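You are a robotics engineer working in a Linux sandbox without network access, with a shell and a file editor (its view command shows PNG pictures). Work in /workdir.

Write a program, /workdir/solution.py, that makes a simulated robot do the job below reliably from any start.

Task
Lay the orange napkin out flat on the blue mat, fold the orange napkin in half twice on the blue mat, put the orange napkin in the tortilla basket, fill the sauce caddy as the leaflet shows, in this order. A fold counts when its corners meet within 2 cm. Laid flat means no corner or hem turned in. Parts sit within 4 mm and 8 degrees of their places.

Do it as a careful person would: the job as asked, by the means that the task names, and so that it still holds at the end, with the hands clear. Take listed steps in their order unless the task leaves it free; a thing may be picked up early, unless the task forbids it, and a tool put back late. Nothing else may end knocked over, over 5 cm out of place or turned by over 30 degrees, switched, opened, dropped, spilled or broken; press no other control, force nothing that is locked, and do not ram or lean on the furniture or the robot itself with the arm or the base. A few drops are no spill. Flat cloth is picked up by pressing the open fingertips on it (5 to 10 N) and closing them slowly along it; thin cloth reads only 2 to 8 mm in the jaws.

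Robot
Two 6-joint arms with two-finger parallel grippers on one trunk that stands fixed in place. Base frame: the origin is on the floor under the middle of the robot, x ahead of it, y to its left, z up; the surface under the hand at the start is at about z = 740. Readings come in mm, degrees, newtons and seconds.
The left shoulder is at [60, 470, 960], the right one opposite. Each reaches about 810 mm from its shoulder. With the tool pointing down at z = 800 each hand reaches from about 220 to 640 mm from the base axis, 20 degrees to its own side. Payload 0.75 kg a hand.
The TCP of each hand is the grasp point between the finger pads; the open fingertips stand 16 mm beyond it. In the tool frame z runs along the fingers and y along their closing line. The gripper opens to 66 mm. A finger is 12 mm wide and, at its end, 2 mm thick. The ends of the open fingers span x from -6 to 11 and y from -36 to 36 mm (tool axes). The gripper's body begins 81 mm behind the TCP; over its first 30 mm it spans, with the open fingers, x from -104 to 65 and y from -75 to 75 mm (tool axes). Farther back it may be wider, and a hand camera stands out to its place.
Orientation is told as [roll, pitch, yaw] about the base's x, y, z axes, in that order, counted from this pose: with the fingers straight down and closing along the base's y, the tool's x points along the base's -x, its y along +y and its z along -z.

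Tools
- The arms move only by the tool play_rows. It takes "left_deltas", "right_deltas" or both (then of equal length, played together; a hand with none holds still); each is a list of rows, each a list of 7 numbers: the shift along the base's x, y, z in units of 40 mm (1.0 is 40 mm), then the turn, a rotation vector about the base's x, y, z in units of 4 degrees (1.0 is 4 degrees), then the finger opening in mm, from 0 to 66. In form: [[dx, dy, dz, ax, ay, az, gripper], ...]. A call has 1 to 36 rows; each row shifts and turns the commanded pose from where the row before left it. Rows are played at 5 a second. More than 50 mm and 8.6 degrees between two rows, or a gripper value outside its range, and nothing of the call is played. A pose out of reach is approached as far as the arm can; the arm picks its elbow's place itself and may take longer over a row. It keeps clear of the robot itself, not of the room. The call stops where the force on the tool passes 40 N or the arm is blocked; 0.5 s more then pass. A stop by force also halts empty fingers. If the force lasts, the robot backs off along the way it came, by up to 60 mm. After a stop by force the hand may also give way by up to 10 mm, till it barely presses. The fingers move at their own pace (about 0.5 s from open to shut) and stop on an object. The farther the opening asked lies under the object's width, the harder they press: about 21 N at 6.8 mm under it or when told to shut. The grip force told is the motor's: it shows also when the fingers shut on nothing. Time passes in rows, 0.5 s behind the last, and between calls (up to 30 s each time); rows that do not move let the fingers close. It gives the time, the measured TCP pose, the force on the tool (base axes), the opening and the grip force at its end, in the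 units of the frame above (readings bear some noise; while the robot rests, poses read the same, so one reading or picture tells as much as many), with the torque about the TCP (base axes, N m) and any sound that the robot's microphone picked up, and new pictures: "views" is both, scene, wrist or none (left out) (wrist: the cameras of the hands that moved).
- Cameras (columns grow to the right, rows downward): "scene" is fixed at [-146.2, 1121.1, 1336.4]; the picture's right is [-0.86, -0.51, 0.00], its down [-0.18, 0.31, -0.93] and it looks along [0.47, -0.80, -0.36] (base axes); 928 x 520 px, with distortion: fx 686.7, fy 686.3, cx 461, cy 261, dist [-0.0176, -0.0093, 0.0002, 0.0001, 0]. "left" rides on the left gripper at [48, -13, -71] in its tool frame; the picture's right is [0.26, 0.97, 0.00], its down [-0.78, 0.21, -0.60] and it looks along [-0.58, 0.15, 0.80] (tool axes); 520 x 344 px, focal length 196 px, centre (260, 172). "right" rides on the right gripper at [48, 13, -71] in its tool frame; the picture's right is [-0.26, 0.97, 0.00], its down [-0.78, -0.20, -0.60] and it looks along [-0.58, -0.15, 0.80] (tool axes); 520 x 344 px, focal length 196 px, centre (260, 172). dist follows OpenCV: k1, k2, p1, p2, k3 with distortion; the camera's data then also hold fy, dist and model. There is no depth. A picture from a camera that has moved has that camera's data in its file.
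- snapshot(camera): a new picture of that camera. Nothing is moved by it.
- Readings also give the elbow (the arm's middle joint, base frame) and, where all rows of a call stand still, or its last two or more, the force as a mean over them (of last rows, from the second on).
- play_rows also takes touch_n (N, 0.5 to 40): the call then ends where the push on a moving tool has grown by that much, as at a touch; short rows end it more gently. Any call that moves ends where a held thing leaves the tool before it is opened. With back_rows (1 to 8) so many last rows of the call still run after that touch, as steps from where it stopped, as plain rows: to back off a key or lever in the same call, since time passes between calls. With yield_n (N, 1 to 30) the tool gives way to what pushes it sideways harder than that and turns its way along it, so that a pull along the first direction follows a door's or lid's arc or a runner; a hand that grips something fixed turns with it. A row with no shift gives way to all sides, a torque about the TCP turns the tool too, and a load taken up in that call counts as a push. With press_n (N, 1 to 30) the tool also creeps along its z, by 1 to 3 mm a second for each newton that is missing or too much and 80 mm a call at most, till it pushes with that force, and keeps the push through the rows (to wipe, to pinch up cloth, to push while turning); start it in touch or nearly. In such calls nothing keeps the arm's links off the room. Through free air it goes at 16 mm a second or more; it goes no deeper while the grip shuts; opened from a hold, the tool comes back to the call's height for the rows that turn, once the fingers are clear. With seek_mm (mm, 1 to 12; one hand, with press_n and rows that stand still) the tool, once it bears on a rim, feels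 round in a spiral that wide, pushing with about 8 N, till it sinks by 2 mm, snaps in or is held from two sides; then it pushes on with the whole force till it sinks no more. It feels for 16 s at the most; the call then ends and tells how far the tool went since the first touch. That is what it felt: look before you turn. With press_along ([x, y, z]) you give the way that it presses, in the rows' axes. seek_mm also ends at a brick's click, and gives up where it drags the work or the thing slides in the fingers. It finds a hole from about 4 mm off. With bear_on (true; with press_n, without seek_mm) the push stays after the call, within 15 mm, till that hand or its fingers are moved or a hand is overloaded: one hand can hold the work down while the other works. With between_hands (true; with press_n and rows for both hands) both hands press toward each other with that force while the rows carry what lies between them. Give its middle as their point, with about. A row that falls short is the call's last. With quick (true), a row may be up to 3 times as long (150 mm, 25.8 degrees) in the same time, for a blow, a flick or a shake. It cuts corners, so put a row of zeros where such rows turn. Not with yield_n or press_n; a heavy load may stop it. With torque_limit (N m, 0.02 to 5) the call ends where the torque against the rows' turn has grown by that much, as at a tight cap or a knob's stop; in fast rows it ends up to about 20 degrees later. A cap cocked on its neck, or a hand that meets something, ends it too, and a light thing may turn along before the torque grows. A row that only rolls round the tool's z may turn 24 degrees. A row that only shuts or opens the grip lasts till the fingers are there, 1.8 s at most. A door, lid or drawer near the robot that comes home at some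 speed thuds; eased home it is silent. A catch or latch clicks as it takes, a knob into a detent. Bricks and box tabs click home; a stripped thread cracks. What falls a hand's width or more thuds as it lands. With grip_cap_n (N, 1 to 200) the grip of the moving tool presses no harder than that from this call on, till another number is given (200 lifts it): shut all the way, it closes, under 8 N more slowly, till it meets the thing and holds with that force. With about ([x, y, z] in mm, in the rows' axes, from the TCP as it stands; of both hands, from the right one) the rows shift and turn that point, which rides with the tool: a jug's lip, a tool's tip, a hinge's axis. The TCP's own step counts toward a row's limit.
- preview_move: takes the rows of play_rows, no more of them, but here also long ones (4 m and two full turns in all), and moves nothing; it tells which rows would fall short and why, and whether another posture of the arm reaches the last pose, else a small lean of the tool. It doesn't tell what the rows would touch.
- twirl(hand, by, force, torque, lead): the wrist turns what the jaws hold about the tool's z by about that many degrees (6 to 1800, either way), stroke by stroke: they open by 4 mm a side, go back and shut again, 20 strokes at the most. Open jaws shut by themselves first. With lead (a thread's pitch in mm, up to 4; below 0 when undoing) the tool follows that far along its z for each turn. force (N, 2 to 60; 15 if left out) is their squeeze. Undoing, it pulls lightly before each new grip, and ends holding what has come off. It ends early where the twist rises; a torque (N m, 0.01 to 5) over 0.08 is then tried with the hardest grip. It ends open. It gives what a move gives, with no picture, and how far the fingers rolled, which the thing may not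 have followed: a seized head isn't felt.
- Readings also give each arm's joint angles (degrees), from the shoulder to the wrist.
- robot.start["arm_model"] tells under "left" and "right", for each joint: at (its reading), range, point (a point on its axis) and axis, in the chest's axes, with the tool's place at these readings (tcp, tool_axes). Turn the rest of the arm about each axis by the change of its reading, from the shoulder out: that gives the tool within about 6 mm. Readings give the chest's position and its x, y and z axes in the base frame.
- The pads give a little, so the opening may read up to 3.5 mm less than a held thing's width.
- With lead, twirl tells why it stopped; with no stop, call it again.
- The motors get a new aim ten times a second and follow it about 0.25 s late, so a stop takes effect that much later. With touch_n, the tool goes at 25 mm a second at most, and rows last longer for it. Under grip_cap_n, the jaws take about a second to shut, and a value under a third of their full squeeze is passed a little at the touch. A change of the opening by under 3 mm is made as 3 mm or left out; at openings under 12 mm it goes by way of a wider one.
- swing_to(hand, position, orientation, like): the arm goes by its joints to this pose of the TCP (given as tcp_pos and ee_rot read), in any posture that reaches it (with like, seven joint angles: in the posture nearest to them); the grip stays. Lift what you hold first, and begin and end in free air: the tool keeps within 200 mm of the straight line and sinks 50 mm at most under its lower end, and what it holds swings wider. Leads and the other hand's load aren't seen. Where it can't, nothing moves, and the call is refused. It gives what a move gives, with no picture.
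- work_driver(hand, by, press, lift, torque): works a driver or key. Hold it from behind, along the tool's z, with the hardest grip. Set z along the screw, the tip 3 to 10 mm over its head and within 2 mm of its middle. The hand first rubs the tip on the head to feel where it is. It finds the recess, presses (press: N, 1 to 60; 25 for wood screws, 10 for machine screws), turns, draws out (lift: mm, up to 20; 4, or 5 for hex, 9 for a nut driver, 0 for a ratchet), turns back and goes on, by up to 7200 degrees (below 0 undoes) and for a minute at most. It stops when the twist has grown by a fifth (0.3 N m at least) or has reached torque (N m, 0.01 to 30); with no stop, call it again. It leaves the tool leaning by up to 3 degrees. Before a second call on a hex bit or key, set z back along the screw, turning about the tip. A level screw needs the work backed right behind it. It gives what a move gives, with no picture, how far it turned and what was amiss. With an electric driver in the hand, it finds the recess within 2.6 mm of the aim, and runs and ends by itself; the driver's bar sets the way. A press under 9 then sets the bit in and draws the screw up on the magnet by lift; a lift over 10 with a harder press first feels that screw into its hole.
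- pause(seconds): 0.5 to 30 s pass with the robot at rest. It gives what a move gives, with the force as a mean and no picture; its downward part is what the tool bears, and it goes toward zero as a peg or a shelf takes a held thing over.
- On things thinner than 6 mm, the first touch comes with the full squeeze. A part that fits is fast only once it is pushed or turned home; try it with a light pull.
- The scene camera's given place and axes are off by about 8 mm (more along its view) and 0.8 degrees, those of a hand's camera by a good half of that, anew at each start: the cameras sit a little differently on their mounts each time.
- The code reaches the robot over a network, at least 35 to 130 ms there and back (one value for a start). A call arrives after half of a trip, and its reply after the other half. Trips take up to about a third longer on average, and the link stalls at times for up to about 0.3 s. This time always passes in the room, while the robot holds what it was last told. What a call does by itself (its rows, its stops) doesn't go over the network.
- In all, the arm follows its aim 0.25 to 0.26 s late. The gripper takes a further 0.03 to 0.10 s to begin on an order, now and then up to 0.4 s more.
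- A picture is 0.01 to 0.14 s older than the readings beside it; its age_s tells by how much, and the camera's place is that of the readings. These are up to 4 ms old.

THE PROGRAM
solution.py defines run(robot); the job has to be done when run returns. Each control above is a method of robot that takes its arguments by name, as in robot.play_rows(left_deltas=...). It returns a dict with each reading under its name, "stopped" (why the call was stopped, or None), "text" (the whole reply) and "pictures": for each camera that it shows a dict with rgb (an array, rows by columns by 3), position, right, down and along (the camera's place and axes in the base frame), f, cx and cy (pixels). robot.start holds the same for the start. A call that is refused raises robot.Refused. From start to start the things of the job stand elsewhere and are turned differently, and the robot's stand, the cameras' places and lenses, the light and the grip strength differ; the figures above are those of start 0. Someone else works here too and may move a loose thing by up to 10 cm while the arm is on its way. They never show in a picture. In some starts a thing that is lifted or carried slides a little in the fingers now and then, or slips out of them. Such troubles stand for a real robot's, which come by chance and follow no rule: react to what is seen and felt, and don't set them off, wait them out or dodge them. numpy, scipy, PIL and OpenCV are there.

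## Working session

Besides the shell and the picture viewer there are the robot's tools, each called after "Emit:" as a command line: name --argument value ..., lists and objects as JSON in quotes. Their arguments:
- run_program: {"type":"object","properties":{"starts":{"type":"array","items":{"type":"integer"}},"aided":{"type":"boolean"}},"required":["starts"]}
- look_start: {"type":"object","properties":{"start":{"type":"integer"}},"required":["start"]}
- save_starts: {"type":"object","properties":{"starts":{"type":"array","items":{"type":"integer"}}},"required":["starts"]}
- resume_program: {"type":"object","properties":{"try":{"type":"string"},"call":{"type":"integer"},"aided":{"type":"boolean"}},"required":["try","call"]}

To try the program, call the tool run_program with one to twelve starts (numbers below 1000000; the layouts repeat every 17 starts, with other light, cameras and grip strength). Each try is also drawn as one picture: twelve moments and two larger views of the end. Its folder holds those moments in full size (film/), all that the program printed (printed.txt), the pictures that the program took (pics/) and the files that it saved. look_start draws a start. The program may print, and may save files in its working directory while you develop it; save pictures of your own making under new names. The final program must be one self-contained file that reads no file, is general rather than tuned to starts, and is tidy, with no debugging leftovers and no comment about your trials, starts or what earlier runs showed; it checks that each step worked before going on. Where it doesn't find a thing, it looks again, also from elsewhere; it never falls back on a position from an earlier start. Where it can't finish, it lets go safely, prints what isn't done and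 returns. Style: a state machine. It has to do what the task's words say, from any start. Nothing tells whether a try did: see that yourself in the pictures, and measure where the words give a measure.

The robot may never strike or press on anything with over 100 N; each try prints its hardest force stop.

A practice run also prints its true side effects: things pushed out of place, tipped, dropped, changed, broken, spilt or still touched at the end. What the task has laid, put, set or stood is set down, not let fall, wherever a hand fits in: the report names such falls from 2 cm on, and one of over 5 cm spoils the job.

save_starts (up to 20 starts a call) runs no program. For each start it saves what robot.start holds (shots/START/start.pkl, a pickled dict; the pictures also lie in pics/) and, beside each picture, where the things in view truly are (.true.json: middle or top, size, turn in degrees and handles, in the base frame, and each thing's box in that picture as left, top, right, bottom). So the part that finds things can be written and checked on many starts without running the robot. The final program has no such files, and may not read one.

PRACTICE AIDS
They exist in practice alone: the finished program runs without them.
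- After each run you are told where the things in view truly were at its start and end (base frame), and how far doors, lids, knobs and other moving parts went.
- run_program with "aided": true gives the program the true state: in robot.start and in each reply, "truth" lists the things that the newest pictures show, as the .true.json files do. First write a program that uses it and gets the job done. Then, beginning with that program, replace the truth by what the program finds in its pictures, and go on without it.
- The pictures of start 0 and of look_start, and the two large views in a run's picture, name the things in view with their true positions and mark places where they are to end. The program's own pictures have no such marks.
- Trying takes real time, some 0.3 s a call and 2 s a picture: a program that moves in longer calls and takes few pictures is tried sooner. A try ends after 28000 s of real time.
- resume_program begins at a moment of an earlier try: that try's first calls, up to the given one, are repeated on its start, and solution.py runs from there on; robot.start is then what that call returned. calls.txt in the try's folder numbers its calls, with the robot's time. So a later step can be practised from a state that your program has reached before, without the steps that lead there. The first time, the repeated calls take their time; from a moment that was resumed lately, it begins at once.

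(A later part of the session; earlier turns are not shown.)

```bash
cd /workdir; python3 dev/tops.py 058 115#342,352,368,403,433,451,461,476 res=0.85 half=170 cols=4; python3 - <<'E'
import re
for s in (106,107,112):
    print('--',s); on=False; out=[]
    for l in open(f'/workdir/runs/058_start{s}/dev.txt'):
        if 'to=take_stock' in l: on=True
        if on and l.startswith('=='): out.append(re.sub(r' n=\d+| t=[\d.]+','',l[3:].strip())[:90].replace('state to=','>'))
    print(' | '.join(out)[:2600])
E
```

```text
-- 106
>take_stock | stock caddy=[595.8,-363.2,94.2] places={'red':[251.0,-311.0],'gre':[296.0,-493.0],'yel':[3 | >fill | plan k=redbottle best=[0.9,8.0,-16.1,4.3] | pre k=redbottle d=[1.5,0.0] | gripped w=34.7 offset=[8.2,-0.0,44.7] | slide d=0 best=74.9 zero=74.9 | sight d=[1.0,0.5,-0.0] | slide d=0 best=68.6 zero=68.6 | foot d=[-0.0,-0.9,-0.0] | sight d=[0.5,0.2,-0.1] | peck tried=[-0.8,0.3] | sunk z=766.5 lags=[2.7,0.6] | peck tried=[0.8,-0.3] | sunk z=746.9 lags=[-0.4,-0.7,0.9,0.4,0.2,-0.0,2.2,3.6] | seated k=redbottle ok=True | >fill | plan k=greenbottle best=[5.1,26.0,-69.7,-12.3] | pre k=greenbottle d=[0.4,0.4] | gripped w=35.0 offset=[23.1,-0.0,39.8] | >take_stock | stock caddy=[596.1,-363.0,94.2] places={'gre':[299.0,-490.0],'yel':[381.0,-400.0],'sal':[2 | >fill | plan k=greenbottle best=[5.1,26.0,59.2,-12.3] | pre k=greenbottle d=[-0.2,-0.2] | gripped w=35.0 offset=[24.2,0.0,40.6] | slide d=0 best=51.0 zero=51.0 | sight d=[0.6,0.3,-0.3] | slide d=0 best=37.0 zero=37.0 | foot d=[0.7,-1.0,-0.4] | sight d=[1.1,-0.1,0.3] | peck tried=[0.5,-0.9] | sunk z=747.1 lags=[-0.1,-1.0,0.3,-0.5,1.1,-0.2,1.9,4.0] | seated k=greenbottle ok=True | >fill | plan k=yellowbottle best=[5.0,20.0,-43.7,-13.3] | pre k=yellowbottle d=[0.4,-0.4] | gripped w=34.7 offset=[18.5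,-0.0,43.3] | slide d=1 best=68.5 zero=63.6 | sight d=[-1.1,-0.2,-0.1] | slide d=1 best=71.6 zero=62.1 | foot d=[0.9,-0.6,-0.3] | sight d=[-0.3,0.1,-0.3] | peck tried=[0.6,0.2] | sunk z=746.7 lags=[0.1,-0.6,0.1,0.3,-0.5,0.3,1.4,3.9] | seated k=yellowbottle ok=True | >fill | shaker at=[298.4,-425.6] looks=[-26.0,-13.0,34.0] | shaker at=[393.5,-310.8] looks=[33.0,-33.0,-40.0] | shaker at=[418.0,-500.7] looks=[-30.0,30.0,-36.0] | plan k=saltshaker best=[7.6,0.0,25.5,-43.7] | pre k=saltshaker d=[0.6,0.1] | gripped w=34.7 offset=[-1.0,-0.0,45.7] | >take_stock | stock caddy=[595.8,-362.7,94.0] places={'sal':[417.0,-499.0],'pep':[297.0,-426.0],'chi':[3 | >fill | shaker at=[418.5,-500.6] looks=[-30.0,30.0,-39.0] | shaker at=[298.0,-425.1] looks=[-35.0,10.0,26.0] | shaker at=[400.2,-321.8] looks=[36.0,-36.0,-39.0] | plan k=saltshaker best=[7.6,0.0,23.5,-43.6] | pre k=saltshaker d=[-0.6,0.6] | gripped w=34.7 offset=[-1.4,-0.0,44.9] | slide d=0 best=68.7 zero=68.7 | sight d=[1.7,-0.4,0.2] | slide d=0 best=66.5 zero=66.5 | foot d=[-0.8,-1.0,-0.0] | sight d=[0.6,0.1,-0.1] | peck tried=[1.0,-0.8] | sunk z=746.9 lags=[-3.9,0.2,-1.4,1.5,-0.1,2.1,3.8] | seated k=saltshaker ok=True | >fill | plan k=peppershaker best=[8.2,0.0,-4.9,162.8] | pre k=peppershaker d=[0.2,1.0] | gripped w=34.7 offset=[-2.3,-0.0,44.8] | slide d=0 best
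-- 107
>take_stock | stock caddy=[559.6,-381.1,217.3] places={'red':[397.0,-304.0],'gre':[260.0,-439.0],'yel':[ | >fill | plan k=redbottle best=[0.8,8.0,26.2,-53.3] | pre k=redbottle d=[-0.6,0.2] | gripped w=35.0 offset=[7.4,0.0,44.4] | slide d=0 best=51.7 zero=51.7 | sight d=[0.1,0.1,-0.0] | slide d=0 best=49.9 zero=49.9 | foot d=[-0.7,-0.1,0.1] | sight d=[0.1,-0.4,-0.0] | peck tried=[-0.6,0.6] | sunk z=746.8 lags=[-0.8,1.1,-3.0,3.0,-1.9,1.1,1.9,3.8] | seated k=redbottle ok=True | >fill | plan k=greenbottle best=[5.3,20.0,-79.0,-32.6] | pre k=greenbottle d=[0.4,-0.6] | gripped w=35.0 offset=[20.4,0.0,41.5] | slide d=0 best=40.3 zero=40.3 | sight d=[-0.0,0.5,-0.0] | slide d=0 best=51.8 zero=51.8 | foot d=[-0.1,0.2,0.0] | sight d=[0.1,-0.2,0.1] | peck tried=[0.6,-0.7] | sunk z=746.7 lags=[-0.6,-0.0,1.3,-0.1,-1.1,-0.3,2.8,3.7] | seated k=greenbottle ok=True | >fill | plan k=yellowbottle best=[4.9,26.0,-86.4,-36.6] | pre k=yellowbottle d=[0.8,-0.2] | gripped w=35.0 offset=[24.2,0.0,39.1] | slide d=0 best=52.6 zero=52.6 | sight d=[0.0,0.0,0.0] | slide d=0 best=45.2 zero=45.2 | sight d=[0.2,0.4,-0.0] | slide d=1 best=46.7 zero=43.5 | foot d=[0.5,0.3,-0.2] | sight d=[-0.4,-0.4,-0.0] | peck tried=[-0.8,0.5] | sunk z=746.7 lags=[0.8,-0.4,-0.0,-0.5,0.4,-0.5,1.9,3.9] | seated k=yellowbottle ok=True | >fill | shaker at=[304.0,-277.4] looks=[-31.0,1.0,29.0] | shaker at=[400.0,-387.4] looks=[-31.0,31.0,-39.0] | shaker at=[266.1,-368.5] looks=[10.0,-10.0,-46.0] | plan k=saltshaker best=[1.3,8.0,-29.8,-23.6] | pre k=saltshaker d=[0.6,-1.0] | gripped w=35.0 offset=[7.2,0.0,44.0] | slide d=0 best=73.9 zero=73.9 | sight d=[-0.1,0.3,0.1] | slide d=0 best=73.3 zero=73.3 | foot d=[0.7,0.7,-0.1] | sight d=[-0.1,-0.1,-0.0] | peck tried=[-0.5,-0.6] | sunk z=746.9 lags=[0.9,-0.6,0.9,0.6,-0.9,-0.2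,2.4,3.9] | seated k=saltshaker ok=True | >fill | plan k=peppershaker best=[0.9,8.0,13.7,-18.3] | pre k=peppershaker d=None | >take_stock | stock caddy=[559.5,-380.9,-142.5] places={'pep':[304.0,-277.0],'chi':[363.0,-339.0]} leafl | >fill | shaker at=[303.8,-277.4] looks=[-33.0,2.0,33.0] | shaker at=[362.8,-339.4] looks=[-32.0,32.0,-40.0] | plan k=peppershaker best=[1.0,8.0,47.4,-18.3] | pre k=peppershaker d=[-0.2,0.5] | gripped w=35.0 offset=[6.6,-0.0,44.4] | slide d=0 best=54.5 zero=54.5 | sight d=[0.3,0.3,-0.2] | slide d=0 best=57.9 zero=57.9 | foot d=[-0.2,-0.2,0.0] | sight d=[-0.1,-0.2,0.0] | peck tried=[-0.7,1.4] | sunk z=746.4 lags=[0.7,0.3,-0.0,0.5,0.4,-0.4,-0.2,3.8] | seated k=peppershaker ok=True | >fill | plan k=chilishaker best=[1.1,8.0,6.3,-21.8] | pre k=chilishaker d=[0.4,0.9] | g
-- 112
>take_stock | stock caddy=[564.4,-405.1,6.6] places={'red':[345.0,-431.0],'gre':[428.0,-575.0],'yel':[40 | >fill | plan k=redbottle best=[1.8,8.0,39.7,91.0] | pre k=redbottle d=[0.8,0.2] | gripped w=34.7 offset=[9.1,0.0,44.9] | slide d=0 best=48.2 zero=48.2 | sight d=[0.2,0.5,0.0] | slide d=0 best=56.5 zero=56.5 | foot d=[0.3,-0.6,-0.0] | sight d=[0.5,0.3,0.0] | peck tried=[0.4,1.3] | sunk z=768.3 lags=[1.0,2.3] | peck tried=[-0.8,-1.0] | sunk z=747.5 lags=[-1.6,-0.3,1.2,0.8,-0.4,0.2,1.6,4.0] | seated k=redbottle ok=True | >fill | plan k=greenbottle best=[6.3,20.0,32.0,114.5] | pre k=greenbottle d=[1.8,1.6] | gripped w=34.7 offset=[20.3,-0.0,40.4] | slide d=0 best=28.9 zero=28.9 | sight d=[-0.7,-0.6,0.4] | slide d=0 best=43.6 zero=43.6 | foot d=[-0.2,-1.0,0.1] | sight d=[0.5,-0.6,0.2] | peck tried=[1.6,0.2] | sunk z=744.4 lags=[0.9,-0.3,3.3,-2.8,-0.6,0.3,0.0,2.6,3.9] | seated k=greenbottle ok=True | >fill | plan k=yellowbottle best=[6.2,8.0,8.5,-38.0] | pre k=yellowbottle d=[0.1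,0.0] | gripped w=35.0 offset=[6.0,0.0,44.7] | slide d=2 best=29.0 zero=23.0 | sight d=[0.3,-1.7,0.1] | slide d=1 best=37.7 zero=35.5 | foot d=[0.7,-0.2,-0.1] | sight d=[-1.2,-0.4,-0.7] | peck tried=[-0.5,0.0] | sunk z=745.6 lags=[0.4,0.0,0.9,0.0,0.3,-0.1,0.2,4.0] | seated k=yellowbottle ok=True | >fill | shaker at=[493.0,-294.4] looks=[-29.0,-3.0,27.0] | shaker at=[286.4,-449.0] looks=[21.0,-21.0,-39.0] | shaker at=[324.1,-325.2] looks=[-30.0,30.0,-42.0] | plan k=saltshaker best=[1.7,8.0,-50.7,66.6] | pre k=saltshaker d=[-0.8,-0.1] | gripped w=34.7 offset=[7.2,-0.0,45.3] | slide d=0 best=45.2 zero=45.2 | sight d=[0.9,1.9,0.3] | slide d=4 best=56.1 zero=22.4 | foot d=[-0.5,-0.2,0.1] | sight d=[0.3,-0.4,0.1] | peck tried=[0.6,0.5] | sunk z=745.5 lags=[0.4,0.0,-0.1,0.1,0.0,-0.3,1.0,3.7] | seated k=saltshaker ok=True | >fill | plan k=peppershaker best=[2.2,8.0,-11.3,59.3] | pre k=peppershaker d=[-0.4,-0.8] | gripped w=34.7 offset=[7.2,-0.0,45.2] | slide d=0 best=36.6 zero=36.6 | sight d=[-0.7,-0.0,0.0] | slide d=0 best=41.6 zero=41.6 | foot d=[0.0,0.0,0.0] | sight d=[-0.3,0.2,0.2] | peck tried=[0.5,0.2] | sunk z=746.8 lags=[-1.7,0.7,0.6,-0.3,0.4,0.2,1.6,3.8] | seated k=peppershaker ok=True | >fill | plan k=chilishaker best=[1.8,14.0,46.1,51.8] | pre k=chilishaker d=[-0.6,0.0] | gripped w=34.7 offset=[11.6,-0.0,44.1] | >take_stock | stock caddy=[565.0,-407.0,7.4] places={'chi':[495.0,-297.0]} leaflet=[720.5,-399.5] merits | >fill | shaker at=[494.6,-297.5] looks=[-29.0,-4.0,29.0] | plan k=chilishaker best=[2.0,8.0,45.7,59.7] | pre k=chilishaker d=[0.4,0.4] | gripped w=34.7 offset=[6.1
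```

View /workdir/tmp/a.png

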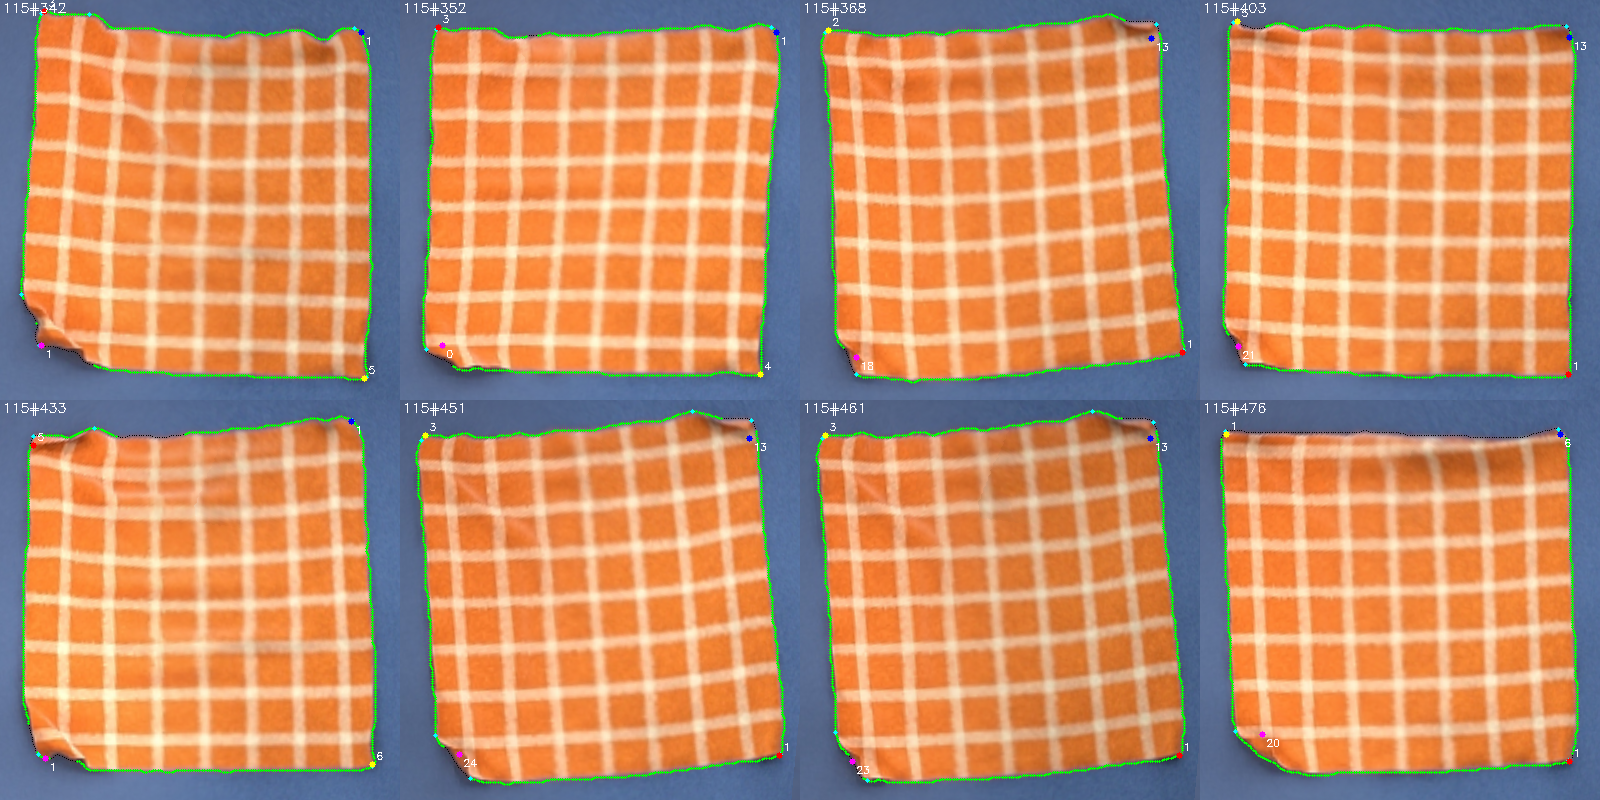

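```bash
cd /workdir; cat src/i_caddy.py
```

```text
# ---------------------------------------------------------------- filling the caddy

CLEARANCE = 32.0                       # of a carried thing over what it passes
WINDOW = (225, -625), (740, -100)      # the part of the table where the caddy and its things may stand
# Right-hand poses (x, y, z, heading, tilt) that show the right part of the table.
OVERVIEW = [(520, -400, 1040, 0, 10), (440, -440, 1060, 0, -12), (290, -440, 1060, 0, -15),
            (430, -560, 1050, 90, -15), (380, -300, 1050, 0, -12)]
# Grips on a lying thing: the hand's turn from the bearing of its top, the tilt and a penalty.
UPENDING = ((0, -30, 0), (0, -22, 1), (0, -37, 1), (180, 37, 5), (180, 44, 6))    # leaning over the top
SHIFTING = [(turned, tilt, abs(tilt) / 15) for turned in (0, 180) for tilt in range(-30, 31, 10)]


def posts_of(colour, place, foot):
    if colour == "metal":
        return [[*place, 18, foot + 68]]
    return [[*place, 18, foot + 82], [*place, 11, foot + 122]]


class Hold:
    """A bottle or shaker in the fingers; it is upright when they lean by `tilt`."""

    def __init__(self, name, arm, heading, tilt, frame, foot, view):
        self.name, self.arm, self.heading, self.tilt = name, arm, heading, tilt
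        self.profile, self.origin = profile_of(CRUETS[name]), (foot[:2], heading)
        axes, tip = arm.pose()
        self.offset = axes.T @ (foot - tip) * [1, 0, 1]    # of the foot from the fingertips, tool frame
        self.frame = axes.T @ frame
        self.skin = skin(self.profile, bearing(frame.T @ (view.position - foot))) @ self.frame.T + self.offset
        self.markings = markings(view, tip + self.skin @ axes.T)

    def foot(self):
        axes, tip = self.arm.pose()
        return tip + axes @ self.offset

    def goal(self, foot, heading):
        """The fingertips' place and axes at which the thing stands upright on that point."""
        axes = tool(heading, self.tilt)
        return foot - axes @ self.offset, axes

    def mind_slide(self, view):
        """Tell by its markings whether the thing has slid down in the fingers, and allow for that."""
        axes, tip = self.arm.pose()
        slides = np.arange(0, 36.0)[:, None] * -self.frame[:, 2]
        scores = np.array([self.markings @ markings(view, tip + (self.skin + slide) @ axes.T) for slide in slides])
        note('slide', d=int(scores.argmax()), best=float(scores.max() * 100), zero=float(scores[0] * 100))  # dev
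        if scores.max() > scores[:3].max() + 0.1:
            self.offset, self.skin = self.offset + slides[scores.argmax()], self.skin + slides[scores.argmax()]

    def mind_neck(self):
        """Narrow fingers hold a bottle by its neck: take its foot to hang as low as it may."""
        upright = self.frame[:, 2]
        if self.arm.width < 30:
            self.offset = self.offset - (self.offset @ upright + 114) * upright

    def sight_foot(self, view):
        """Correct where the foot is taken to be, by its outline in this picture."""
        axes, foot = self.arm.pose()[0], self.foot()

        def frames(places):
            return np.array([axes @ self.frame] * len(places)), np.c_[places, np.full(len(places), foot[2])]

        place = fit_outline([view], self.profile, frames, foot[:2], [3, 3], below=25 if self.tilt > 0 else 200)[0]
        note('foot', d=axes.T @ at(place - foot[:2], 0))  # dev
        self.offset = self.offset + 0.6 * axes.T @ at(place - foot[:2], 0)


class Filler:
    """The right hand sets the bottles and shakers into the caddy, one by one."""

    def __init__(self, hands):
        self.hands, self.rig, self.room = hands, hands.rig, hands.room
        self.arm = self.rig.arms["right"]
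        self.caddy = None
        self.waiting = list(CRUETS)
        self.places = {}     # on the table; the shakers' names are only guessed until `told_apart`
        self.told_apart = False
        self.held = None     # a Hold
        self.unsure = False  # whether the next thing was let go in its hole, but not seen standing there

    def empty_holes(self):
        return list(range(len(CRUETS) - len(self.waiting), len(CRUETS)))

    def next_hole(self):
        return placed(self.caddy, HOLES[self.empty_holes()[0]])

    def overview(self, shift):
        return [self.rig.look({"right": [self.hands.raised("right", 905),
                                         pose(np.add(tip, shift), tool(heading, tilt), OPEN)]})[0]
                for *tip, heading, tilt in OVERVIEW]

    def vacant(self, places):
        """Which of these places are in reach, and clear of the leaflet and of the things found so far."""
        clear = [norm(places - other) > 30 for other in self.places.values()]
        return np.all(clear + [norm(places - self.arm.shoulder[:2]) < 650,
                               self.room.to_leaflet(places, TABLE_Z) > 45], 0)

    def take_stock(self, shift):
        """Look over the right part of the table; true if the caddy and all waiting things are found."""
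        views = self.overview(shift)
        leaflet = None if self.room.leaflet_seen else find_leaflet(views, self.room.mat)
        if leaflet:
            self.room.leaflet, self.room.leaflet_seen = leaflet, True
        found = self.locate_caddy(views)
        self.room.blank_out(views, [])
        if found and self.unsure and stands_in(views, CRUETS[self.waiting[0]], self.next_hole()):
            self.waiting.pop(0)
        self.places, self.told_apart, self.unsure = {}, False, self.unsure and not found
        self.post_all()
        self.room.blank_out(views, ["caddy", *CRUETS])
        for colour in dict.fromkeys(CRUETS[name] for name in self.waiting):
            names = [name for name in self.waiting if CRUETS[name] == colour]
            least = 0.19 if colour == "metal" else 0.13
            self.places.update(zip(names, find_standing(views, colour, len(names), *WINDOW, self.vacant, least)))
        self.post_all()
        note('stock', caddy=self.caddy, places={k[:3]: v.round().tolist() for k, v in self.places.items()}, leaflet=self.room.leaflet[0], merits=str(MERITS[-4:]))  # dev
        return found and len(self.places) == len(self.waiting)

    def locate_caddy(self, views):
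        """Find the caddy by its holes or, once these are mostly filled, by the bottles in it."""
        empty, guesses = self.empty_holes(), [] if self.caddy is None else [self.caddy]
        if len(empty) > 3:
            guesses.append(find_caddy(views, empty))
        else:
            red, yellow = (find_standing(views, colour, 1, *WINDOW) for colour in ("red", "yellow"))
            if red and yellow:
                angle = bearing(yellow[0] - red[0])
                guesses.append(np.r_[red[0] - turn2(angle) @ HOLES[0], angle])
        fits = [fit_caddy(views, guess, empty) for guess in guesses if guess is not None]
        caddy, points = max(fits, key=lambda fit: fit[1], default=(None, 0))
        if points > 25 * len(empty):
            self.caddy = caddy
        return points > 25 * len(empty)

    def post_all(self):
        """Tell the room where everything stands."""
        for number, (name, colour) in enumerate(CRUETS.items()):
            self.room.posts.pop(name, None)
            if name in self.places:
                self.room.posts[name] = posts_of(colour, self.places[name], TABLE_Z)
            elif name not in self.waiting:
                self.room.posts[name] = posts_of(colour, placed(self.caddy, HOLES[number]), SEAT_Z)
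        if self.caddy is not None:
            self.room.posts["caddy"] = ([[x, y, 6, z + 5] for x, y, z in placed(self.caddy, BOARD)]
                                        + [[x, y, 42, PLATE_Z] for x, y in placed(self.caddy, HOLES)])

    def tell_shakers_apart(self):
        """Look at each waiting shaker from the side and name it; false if one is not there."""
        names, looks = list(self.places), []
        for name in names:
            place = self.places[name]
            heading = min(self.arm.outward(place) + np.arange(-120, 121, 15), key=lambda way: self.room.grip_cost(
                "right", at(place - 80 * along(way), 906), way, 24, OPEN, None))
            view, = self.rig.look({"right": [self.hands.raised("right", 900),
                                             pose(at(place - 75 * along(heading), 895), tool(heading, 24), OPEN)]})
            found = find_standing([view], "metal", 1, place - 26, place + 26)
            if not found:
                return False
            looks.append((found[0], shaker_looks(view, found[0])[-len(names):]))
            note('shaker', at=found[0], looks=np.round(shaker_looks(view, found[0]) * 100))  # dev
        order = max(itertools.permutations(looks), key=lambda way: np.trace([look for _, look in way]))
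        self.places, self.told_apart = dict(zip(names, (place for place, _ in order))), True
        self.post_all()
        return True

    def plan(self, name):
        """The fingers' tilt, and the hand's headings at the thing and at its hole."""
        options = []
        for tilt in (8, 14, 20, 26, 32, 0, -8, -16):
            cost, taking = self.room.astride("right", at(self.places[name], TABLE_Z + GRIP_HEIGHT), tilt, 58, name)
            more, giving = self.room.astride("right", at(self.next_hole(), SEAT_Z + GRIP_HEIGHT), tilt, 44, name)
            options.append((cost + more + (tilt / 20) ** 2 + 3 * (tilt < 8), tilt, taking, giving))
        note('plan', k=name, best=np.array(min(options)))  # dev
        if np.isinf(min(options)[0]):
            raise Trouble(f"the hand has no room to set the {name}")
        return min(options)[1:]

    def pick(self, name, tilt, heading):
        """Look at the thing from close by and grip it; true if it is held."""
        rig, axes, colour, place = self.rig, tool(heading, tilt), CRUETS[name], self.places[name]
        profile, offset = profile_of(colour), GRIP_HEIGHT * UP + 12 * axes[:, 2]
        over = at(place + offset[:2], TABLE_Z + profile[-1, 1] + 28)
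        view, = rig.look({"right": [self.hands.raised("right", 905), pose(at(over, 905), axes, 58), pose(over)]})
        found = find_standing([view], colour, 1, place - 30, place + 30)
        note('pre', k=name, d=found[0] - place if found else None)  # dev
        if not found or norm(found[0] - place) > 20:
            return False
        tip = at(found[0], TABLE_Z) + offset
        rig.move({"right": [pose(at(tip, over[2] - 6), axes, pace=12), pose(tip + 8 * UP, pace=20)]})
        if rig.move({"right": [pose(tip, axes, pace=5), pose(), pose(grip=0), pose()]}) and self.gripping():
            view = rig.view("right")
            place = fit_outline([view], profile, standing, rig.tip("right")[:2] - offset[:2], [6, 6])[0]
            self.held = Hold(name, self.arm, heading, tilt, np.eye(3), at(place, TABLE_Z), view)
            note('gripped', w=self.arm.width, offset=self.held.offset)  # dev
            return True
        self.let_go(58)
        return False

    def gripping(self):
        return 30 < self.arm.width < 40

    def bring(self, path, heading, rest=0):
        """Take the held thing's foot through (point, pace) waypoints; true if it is still held."""
        way = [pose(*self.held.goal(foot, heading), pace=pace) for foot, pace in path]
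        return self.rig.move({"right": way}, rest) and self.gripping()

    def carry_over(self, place, heading, least=PLATE_Z):
        """Lift the held thing over all that is in the way and take it to that place."""
        start = self.held.foot()
        height = max(self.room.highest(start[:2], place, self.held.name), least) + CLEARANCE
        lift = [(start + 14 * UP, 10), (at(start, height), 30)] if start[2] < height - 14 else [(at(start, height), 20)]
        way = [pose(*self.held.goal(foot, self.held.heading), pace=pace) for foot, pace in lift]
        way += [pose(*self.held.goal(at(spot, height), heading), pace=35) for spot in (0.3 * start[:2] + 0.7 * place, place)]
        self.held.heading = heading
        return self.rig.move({"right": way}, rest=2) and self.gripping()

    def let_go(self, opening):
        tip = self.rig.tip("right")
        self.rig.move({"right": [pose(grip=opening), pose(), pose(tip + 12 * UP, pace=6),
                                 pose(at(tip, max(tip[2] + 12, 905)), pace=25)]}, rest=1)
        self.held = None

    def sight_hole(self, view):
        """Correct the caddy's place by this picture; false if its holes are not seen there."""
        empty = self.empty_holes()
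        caddy, points = fit_caddy([view], self.caddy, empty)
        note('sight', d=caddy - self.caddy, n=points)  # dev
        if points >= 8 * min(len(empty), 3):
            self.caddy = caddy
            return True
        return points >= 14 and norm(caddy - self.caddy) < 3.5

    def find_hole(self, heading):
        """Carry the held thing over its hole; if that hides the hole, look at it from the side."""
        sideways, tilt = across(along(heading)), self.held.tilt
        sideways *= np.sign(sideways @ (self.arm.shoulder[:2] - self.next_hole()))
        for aside, back in ((0, 0), (75, 3 * tilt - 20), (-75, 3 * tilt - 20), (40, 3 * tilt + 30)):
            spot = self.next_hole() + aside * sideways - back * along(heading)
            if aside and (self.room.to_leaflet(spot, TABLE_Z) < 50 or np.isinf(
                    self.room.grip_cost("right", at(spot, 925), heading, tilt, 44, self.held.name))):
                continue
            if not self.carry_over(spot, heading, PLATE_Z + 40):
                return False
            view = self.rig.view("right")
            self.held.mind_slide(view)
            if self.sight_hole(view):
                return not aside or self.carry_over(self.next_hole(), heading)
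        return False

    def sink(self, depth):
        """Lower the held thing in small steps until it bears on something or is that low."""
        lags, foot = [], self.held.foot
        while foot()[2] > depth and sum(lags[-2:]) < 3.2 and len(lags) < 20:
            before = foot()[2]
            self.rig.play({"right": [[0, 0, -0.05, 0, 0, 0, 0]] * 2})
            lags.append(4 - (before - foot()[2]))
        note('sunk', z=float(foot()[2]), lags=np.array(lags))  # dev
        return max(sum(lags[-2:]), 0)

    def insert(self, heading):
        """Feel the held thing into its hole, trying the likeliest spots first; true if it went in."""
        rig, held, steps = self.rig, self.held, np.arange(-6, 6.1, 0.5)
        aims = np.array(list(itertools.product(steps, steps)))
        chances = np.exp(-norm(aims) ** 2 / 8)
        for attempt in range(10):
            if attempt % 4 == 0:
                if not self.bring([(at(self.next_hole(), PLATE_Z + 14), 20)], heading, rest=2):
                    return False
                view = rig.view("right")
                held.mind_slide(view)
                held.sight_foot(view)
                self.sight_hole(view)
            above = at(self.next_hole() + aims[chances.argmax()], PLATE_Z + 5)
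            if not self.bring([(above, 4)], heading):
                return False
            rig.settle({"right": held.goal(above, heading)}, within=1.3)
            tried = held.foot()[:2] - self.next_hole()
            note('peck', tried=tried)  # dev
            strain = self.sink(SEAT_Z - 10)
            if held.foot()[2] < SEAT_Z + 9:
                return self.gripping()
            chances *= 1 - 0.95 * np.exp(-norm(aims - tried) ** 2 / 4)
            rig.play({"right": [[0, 0, (strain + 9) / 120, 0, 0, 0, 0]] * 3})
        return False

    def set_down(self, place, heading):
        """Stand the held thing on the table, even if it has slid down to its neck."""
        for _ in range(2):
            self.held.mind_neck()
            firm = self.gripping()
            if self.arm.width > 8 and (self.carry_over(place, heading, TABLE_Z + 30) or not firm):
                break
        if self.gripping():
            self.held.mind_slide(self.rig.view("right"))
        if self.arm.width > 8:
            self.bring([(at(place, TABLE_Z + 14), 20)], heading)
            self.sink(TABLE_Z - (12 if self.gripping() else 36))
        self.let_go(58)

    def put_back(self):
        if self.held:
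            self.set_down(*self.held.origin)

    def set_next(self):
        """Set the next thing into its hole; false if that failed and the table needs a new look."""
        name = self.waiting[0]
        if CRUETS[name] == "metal" and not (self.told_apart or self.tell_shakers_apart()):
            return False
        tilt, taking, giving = self.plan(name)
        if not self.pick(name, tilt, taking):
            return False
        del self.places[name]
        if dev_drop(self):  # dev
            return False  # dev
        if not (self.find_hole(giving) and self.insert(giving)):
            self.put_back()
            return False
        self.let_go(44)
        seated = stands_in([self.rig.view("right")], CRUETS[name], self.next_hole())
        note('seated', k=name, ok=seated)  # dev
        self.unsure = not seated
        if seated:
            self.waiting.remove(name)
            self.post_all()
        return seated

    def all_stand(self, shifts):
        """A last look at the caddy: true if every thing stands in its hole."""
        heading, unseen = self.arm.outward(self.caddy), list(zip(CRUETS.values(), placed(self.caddy, HOLES)))
        for shift in shifts:
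            tip = at(self.caddy[:2] - 60 * along(heading), 1010) + shift
            views = self.rig.look({"right": [self.hands.raised("right", 905), pose(tip, tool(heading, -5), OPEN)]})
            unseen = [(colour, hole) for colour, hole in unseen if not stands_in(views, colour, hole)]
            note('allstand', unseen=len(unseen))  # dev
            if not unseen:
                break
        return not unseen

    # ------------------------------------------------------------ things that have fallen over

    def stand_up(self, shift):
        """Look for a waiting thing that lies on its side and stand it up; true if one was found."""
        views = self.overview(shift)
        self.post_all()
        self.room.blank_out(views, ["caddy", *CRUETS])
        for name in [name for name in self.waiting if name not in self.places]:
            place = find_lying(views, CRUETS[name], self.room.mat, *WINDOW, self.vacant)
            if place is None:
                continue
            if self.lying_grip(name, place, UPENDING)[0] > 10:
                place = self.lay_on_mat(name, place)
            if place is not None and self.pick_lying(name, place, UPENDING):
                spot, heading = self.free_spot(place[:2])
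                self.held.heading, self.held.origin = heading, (spot, heading)
                self.bring([(at(spot, 900), 25)], heading)
                self.put_back()
            return True
        return False

    def lying_grip(self, name, place, grips):
        """The best (cost, turn, tilt) of these grips for a lying thing."""
        options = []
        for turned, tilt, more in grips:
            waist, heading = at(place, TABLE_Z + RADIUS + 4), place[2] + turned
            wrist = waist - HAND_LENGTH * tool(heading, tilt)[:, 2]
            more += max(235 - norm((wrist - self.arm.shoulder)[:2]), 0) / 2
            options.append((self.room.grip_cost("right", waist, heading, tilt, OPEN, name) + more, turned, tilt))
        return min(options)

    def pick_lying(self, name, place, grips):
        """Grip a lying thing and lift it; true if it is held."""
        rig, waist = self.rig, at(place, TABLE_Z + RADIUS + 4)
        cost, turned, tilt = self.lying_grip(name, place, grips)
        note('fallen', k=name, place=place, cost=cost, turned=turned, tilt=tilt)  # dev
        if np.isinf(cost):
            raise Trouble(f"the {name} lies where the hand cannot take it")
        axes = tool(place[2] + turned, tilt)
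        over = waist - 75 * axes[:, 2]
        view, = rig.look({"right": [self.hands.raised("right", 905), pose(at(over, 905), axes, OPEN), pose(over, pace=25)]})
        place = fit_outline([view], profile_of(CRUETS[name]), lying, place, [9, 9, 12])[0]
        axes, ((upright,), (foot,)) = tool(place[2] + turned, tilt), lying(place[None])
        tip = at(place, waist[2]) + 14 * axes[:, 2]
        rig.move({"right": [pose(at(tip, over[2] - 15), axes, pace=15), pose(tip + 10 * UP, pace=15)]})
        if rig.move({"right": [pose(tip, axes, pace=5), pose(), pose(grip=0), pose()]}) and self.gripping():
            self.held = Hold(name, self.arm, place[2] + turned, tilt + (-90 if turned else 90), upright, foot,
                             rig.view("right"))
            if rig.move({"right": [pose(tip + 20 * UP, pace=10), pose(at(tip, 940), pace=30)]}) and self.gripping():
                return True
        self.let_go(OPEN)
        return False

    def lay_on_mat(self, name, place):
        """Move a lying thing to where the hand has room to stand it up; gives its new place, or None."""
        _, turned, tilt = self.lying_grip(name, place, SHIFTING)
        goal = min((np.r_[self.room.mat[0], -135, angle] for angle in range(0, 360, 10)), key=lambda goal: (
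            self.lying_grip(name, goal, UPENDING)[0] + self.lying_grip(name, goal, [(turned, tilt, 0)])[0]))
        if not self.pick_lying(name, place, SHIFTING):
            return None
        axes = tool(goal[2] + turned, tilt)
        tip = at(goal, MAT_Z + RADIUS + 6) + 14 * axes[:, 2]
        self.rig.move({"right": [pose(at(tip, 940), axes, pace=35), pose(tip + 15 * UP, pace=25), pose(tip, pace=5)]})
        laid = self.gripping()
        self.let_go(OPEN)
        return goal if laid else None

    def free_spot(self, near):
        """A place with room round it, and the heading, at which to stand the held thing up."""
        places = plane((330, -580), (560, -290), 0)[::15, ::15, :2].reshape(-1, 2)
        posts = self.room.posts_but(self.held.name)
        room = (norm(places[:, None] - posts[:, :2]) - posts[:, 2]).min(1)
        options = []
        for place in places[np.argsort(norm(places - near) / 20 - np.minimum(room, 75))[:20]]:
            cost, heading = self.room.astride("right", at(place, TABLE_Z + WAIST), self.held.tilt, 58, self.held.name)
            options.append((cost + len(options) / 8, *place, heading))
        note('spot', best=np.array(min(options)))  # dev
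        return np.array(min(options)[1:3]), min(options)[3]
```

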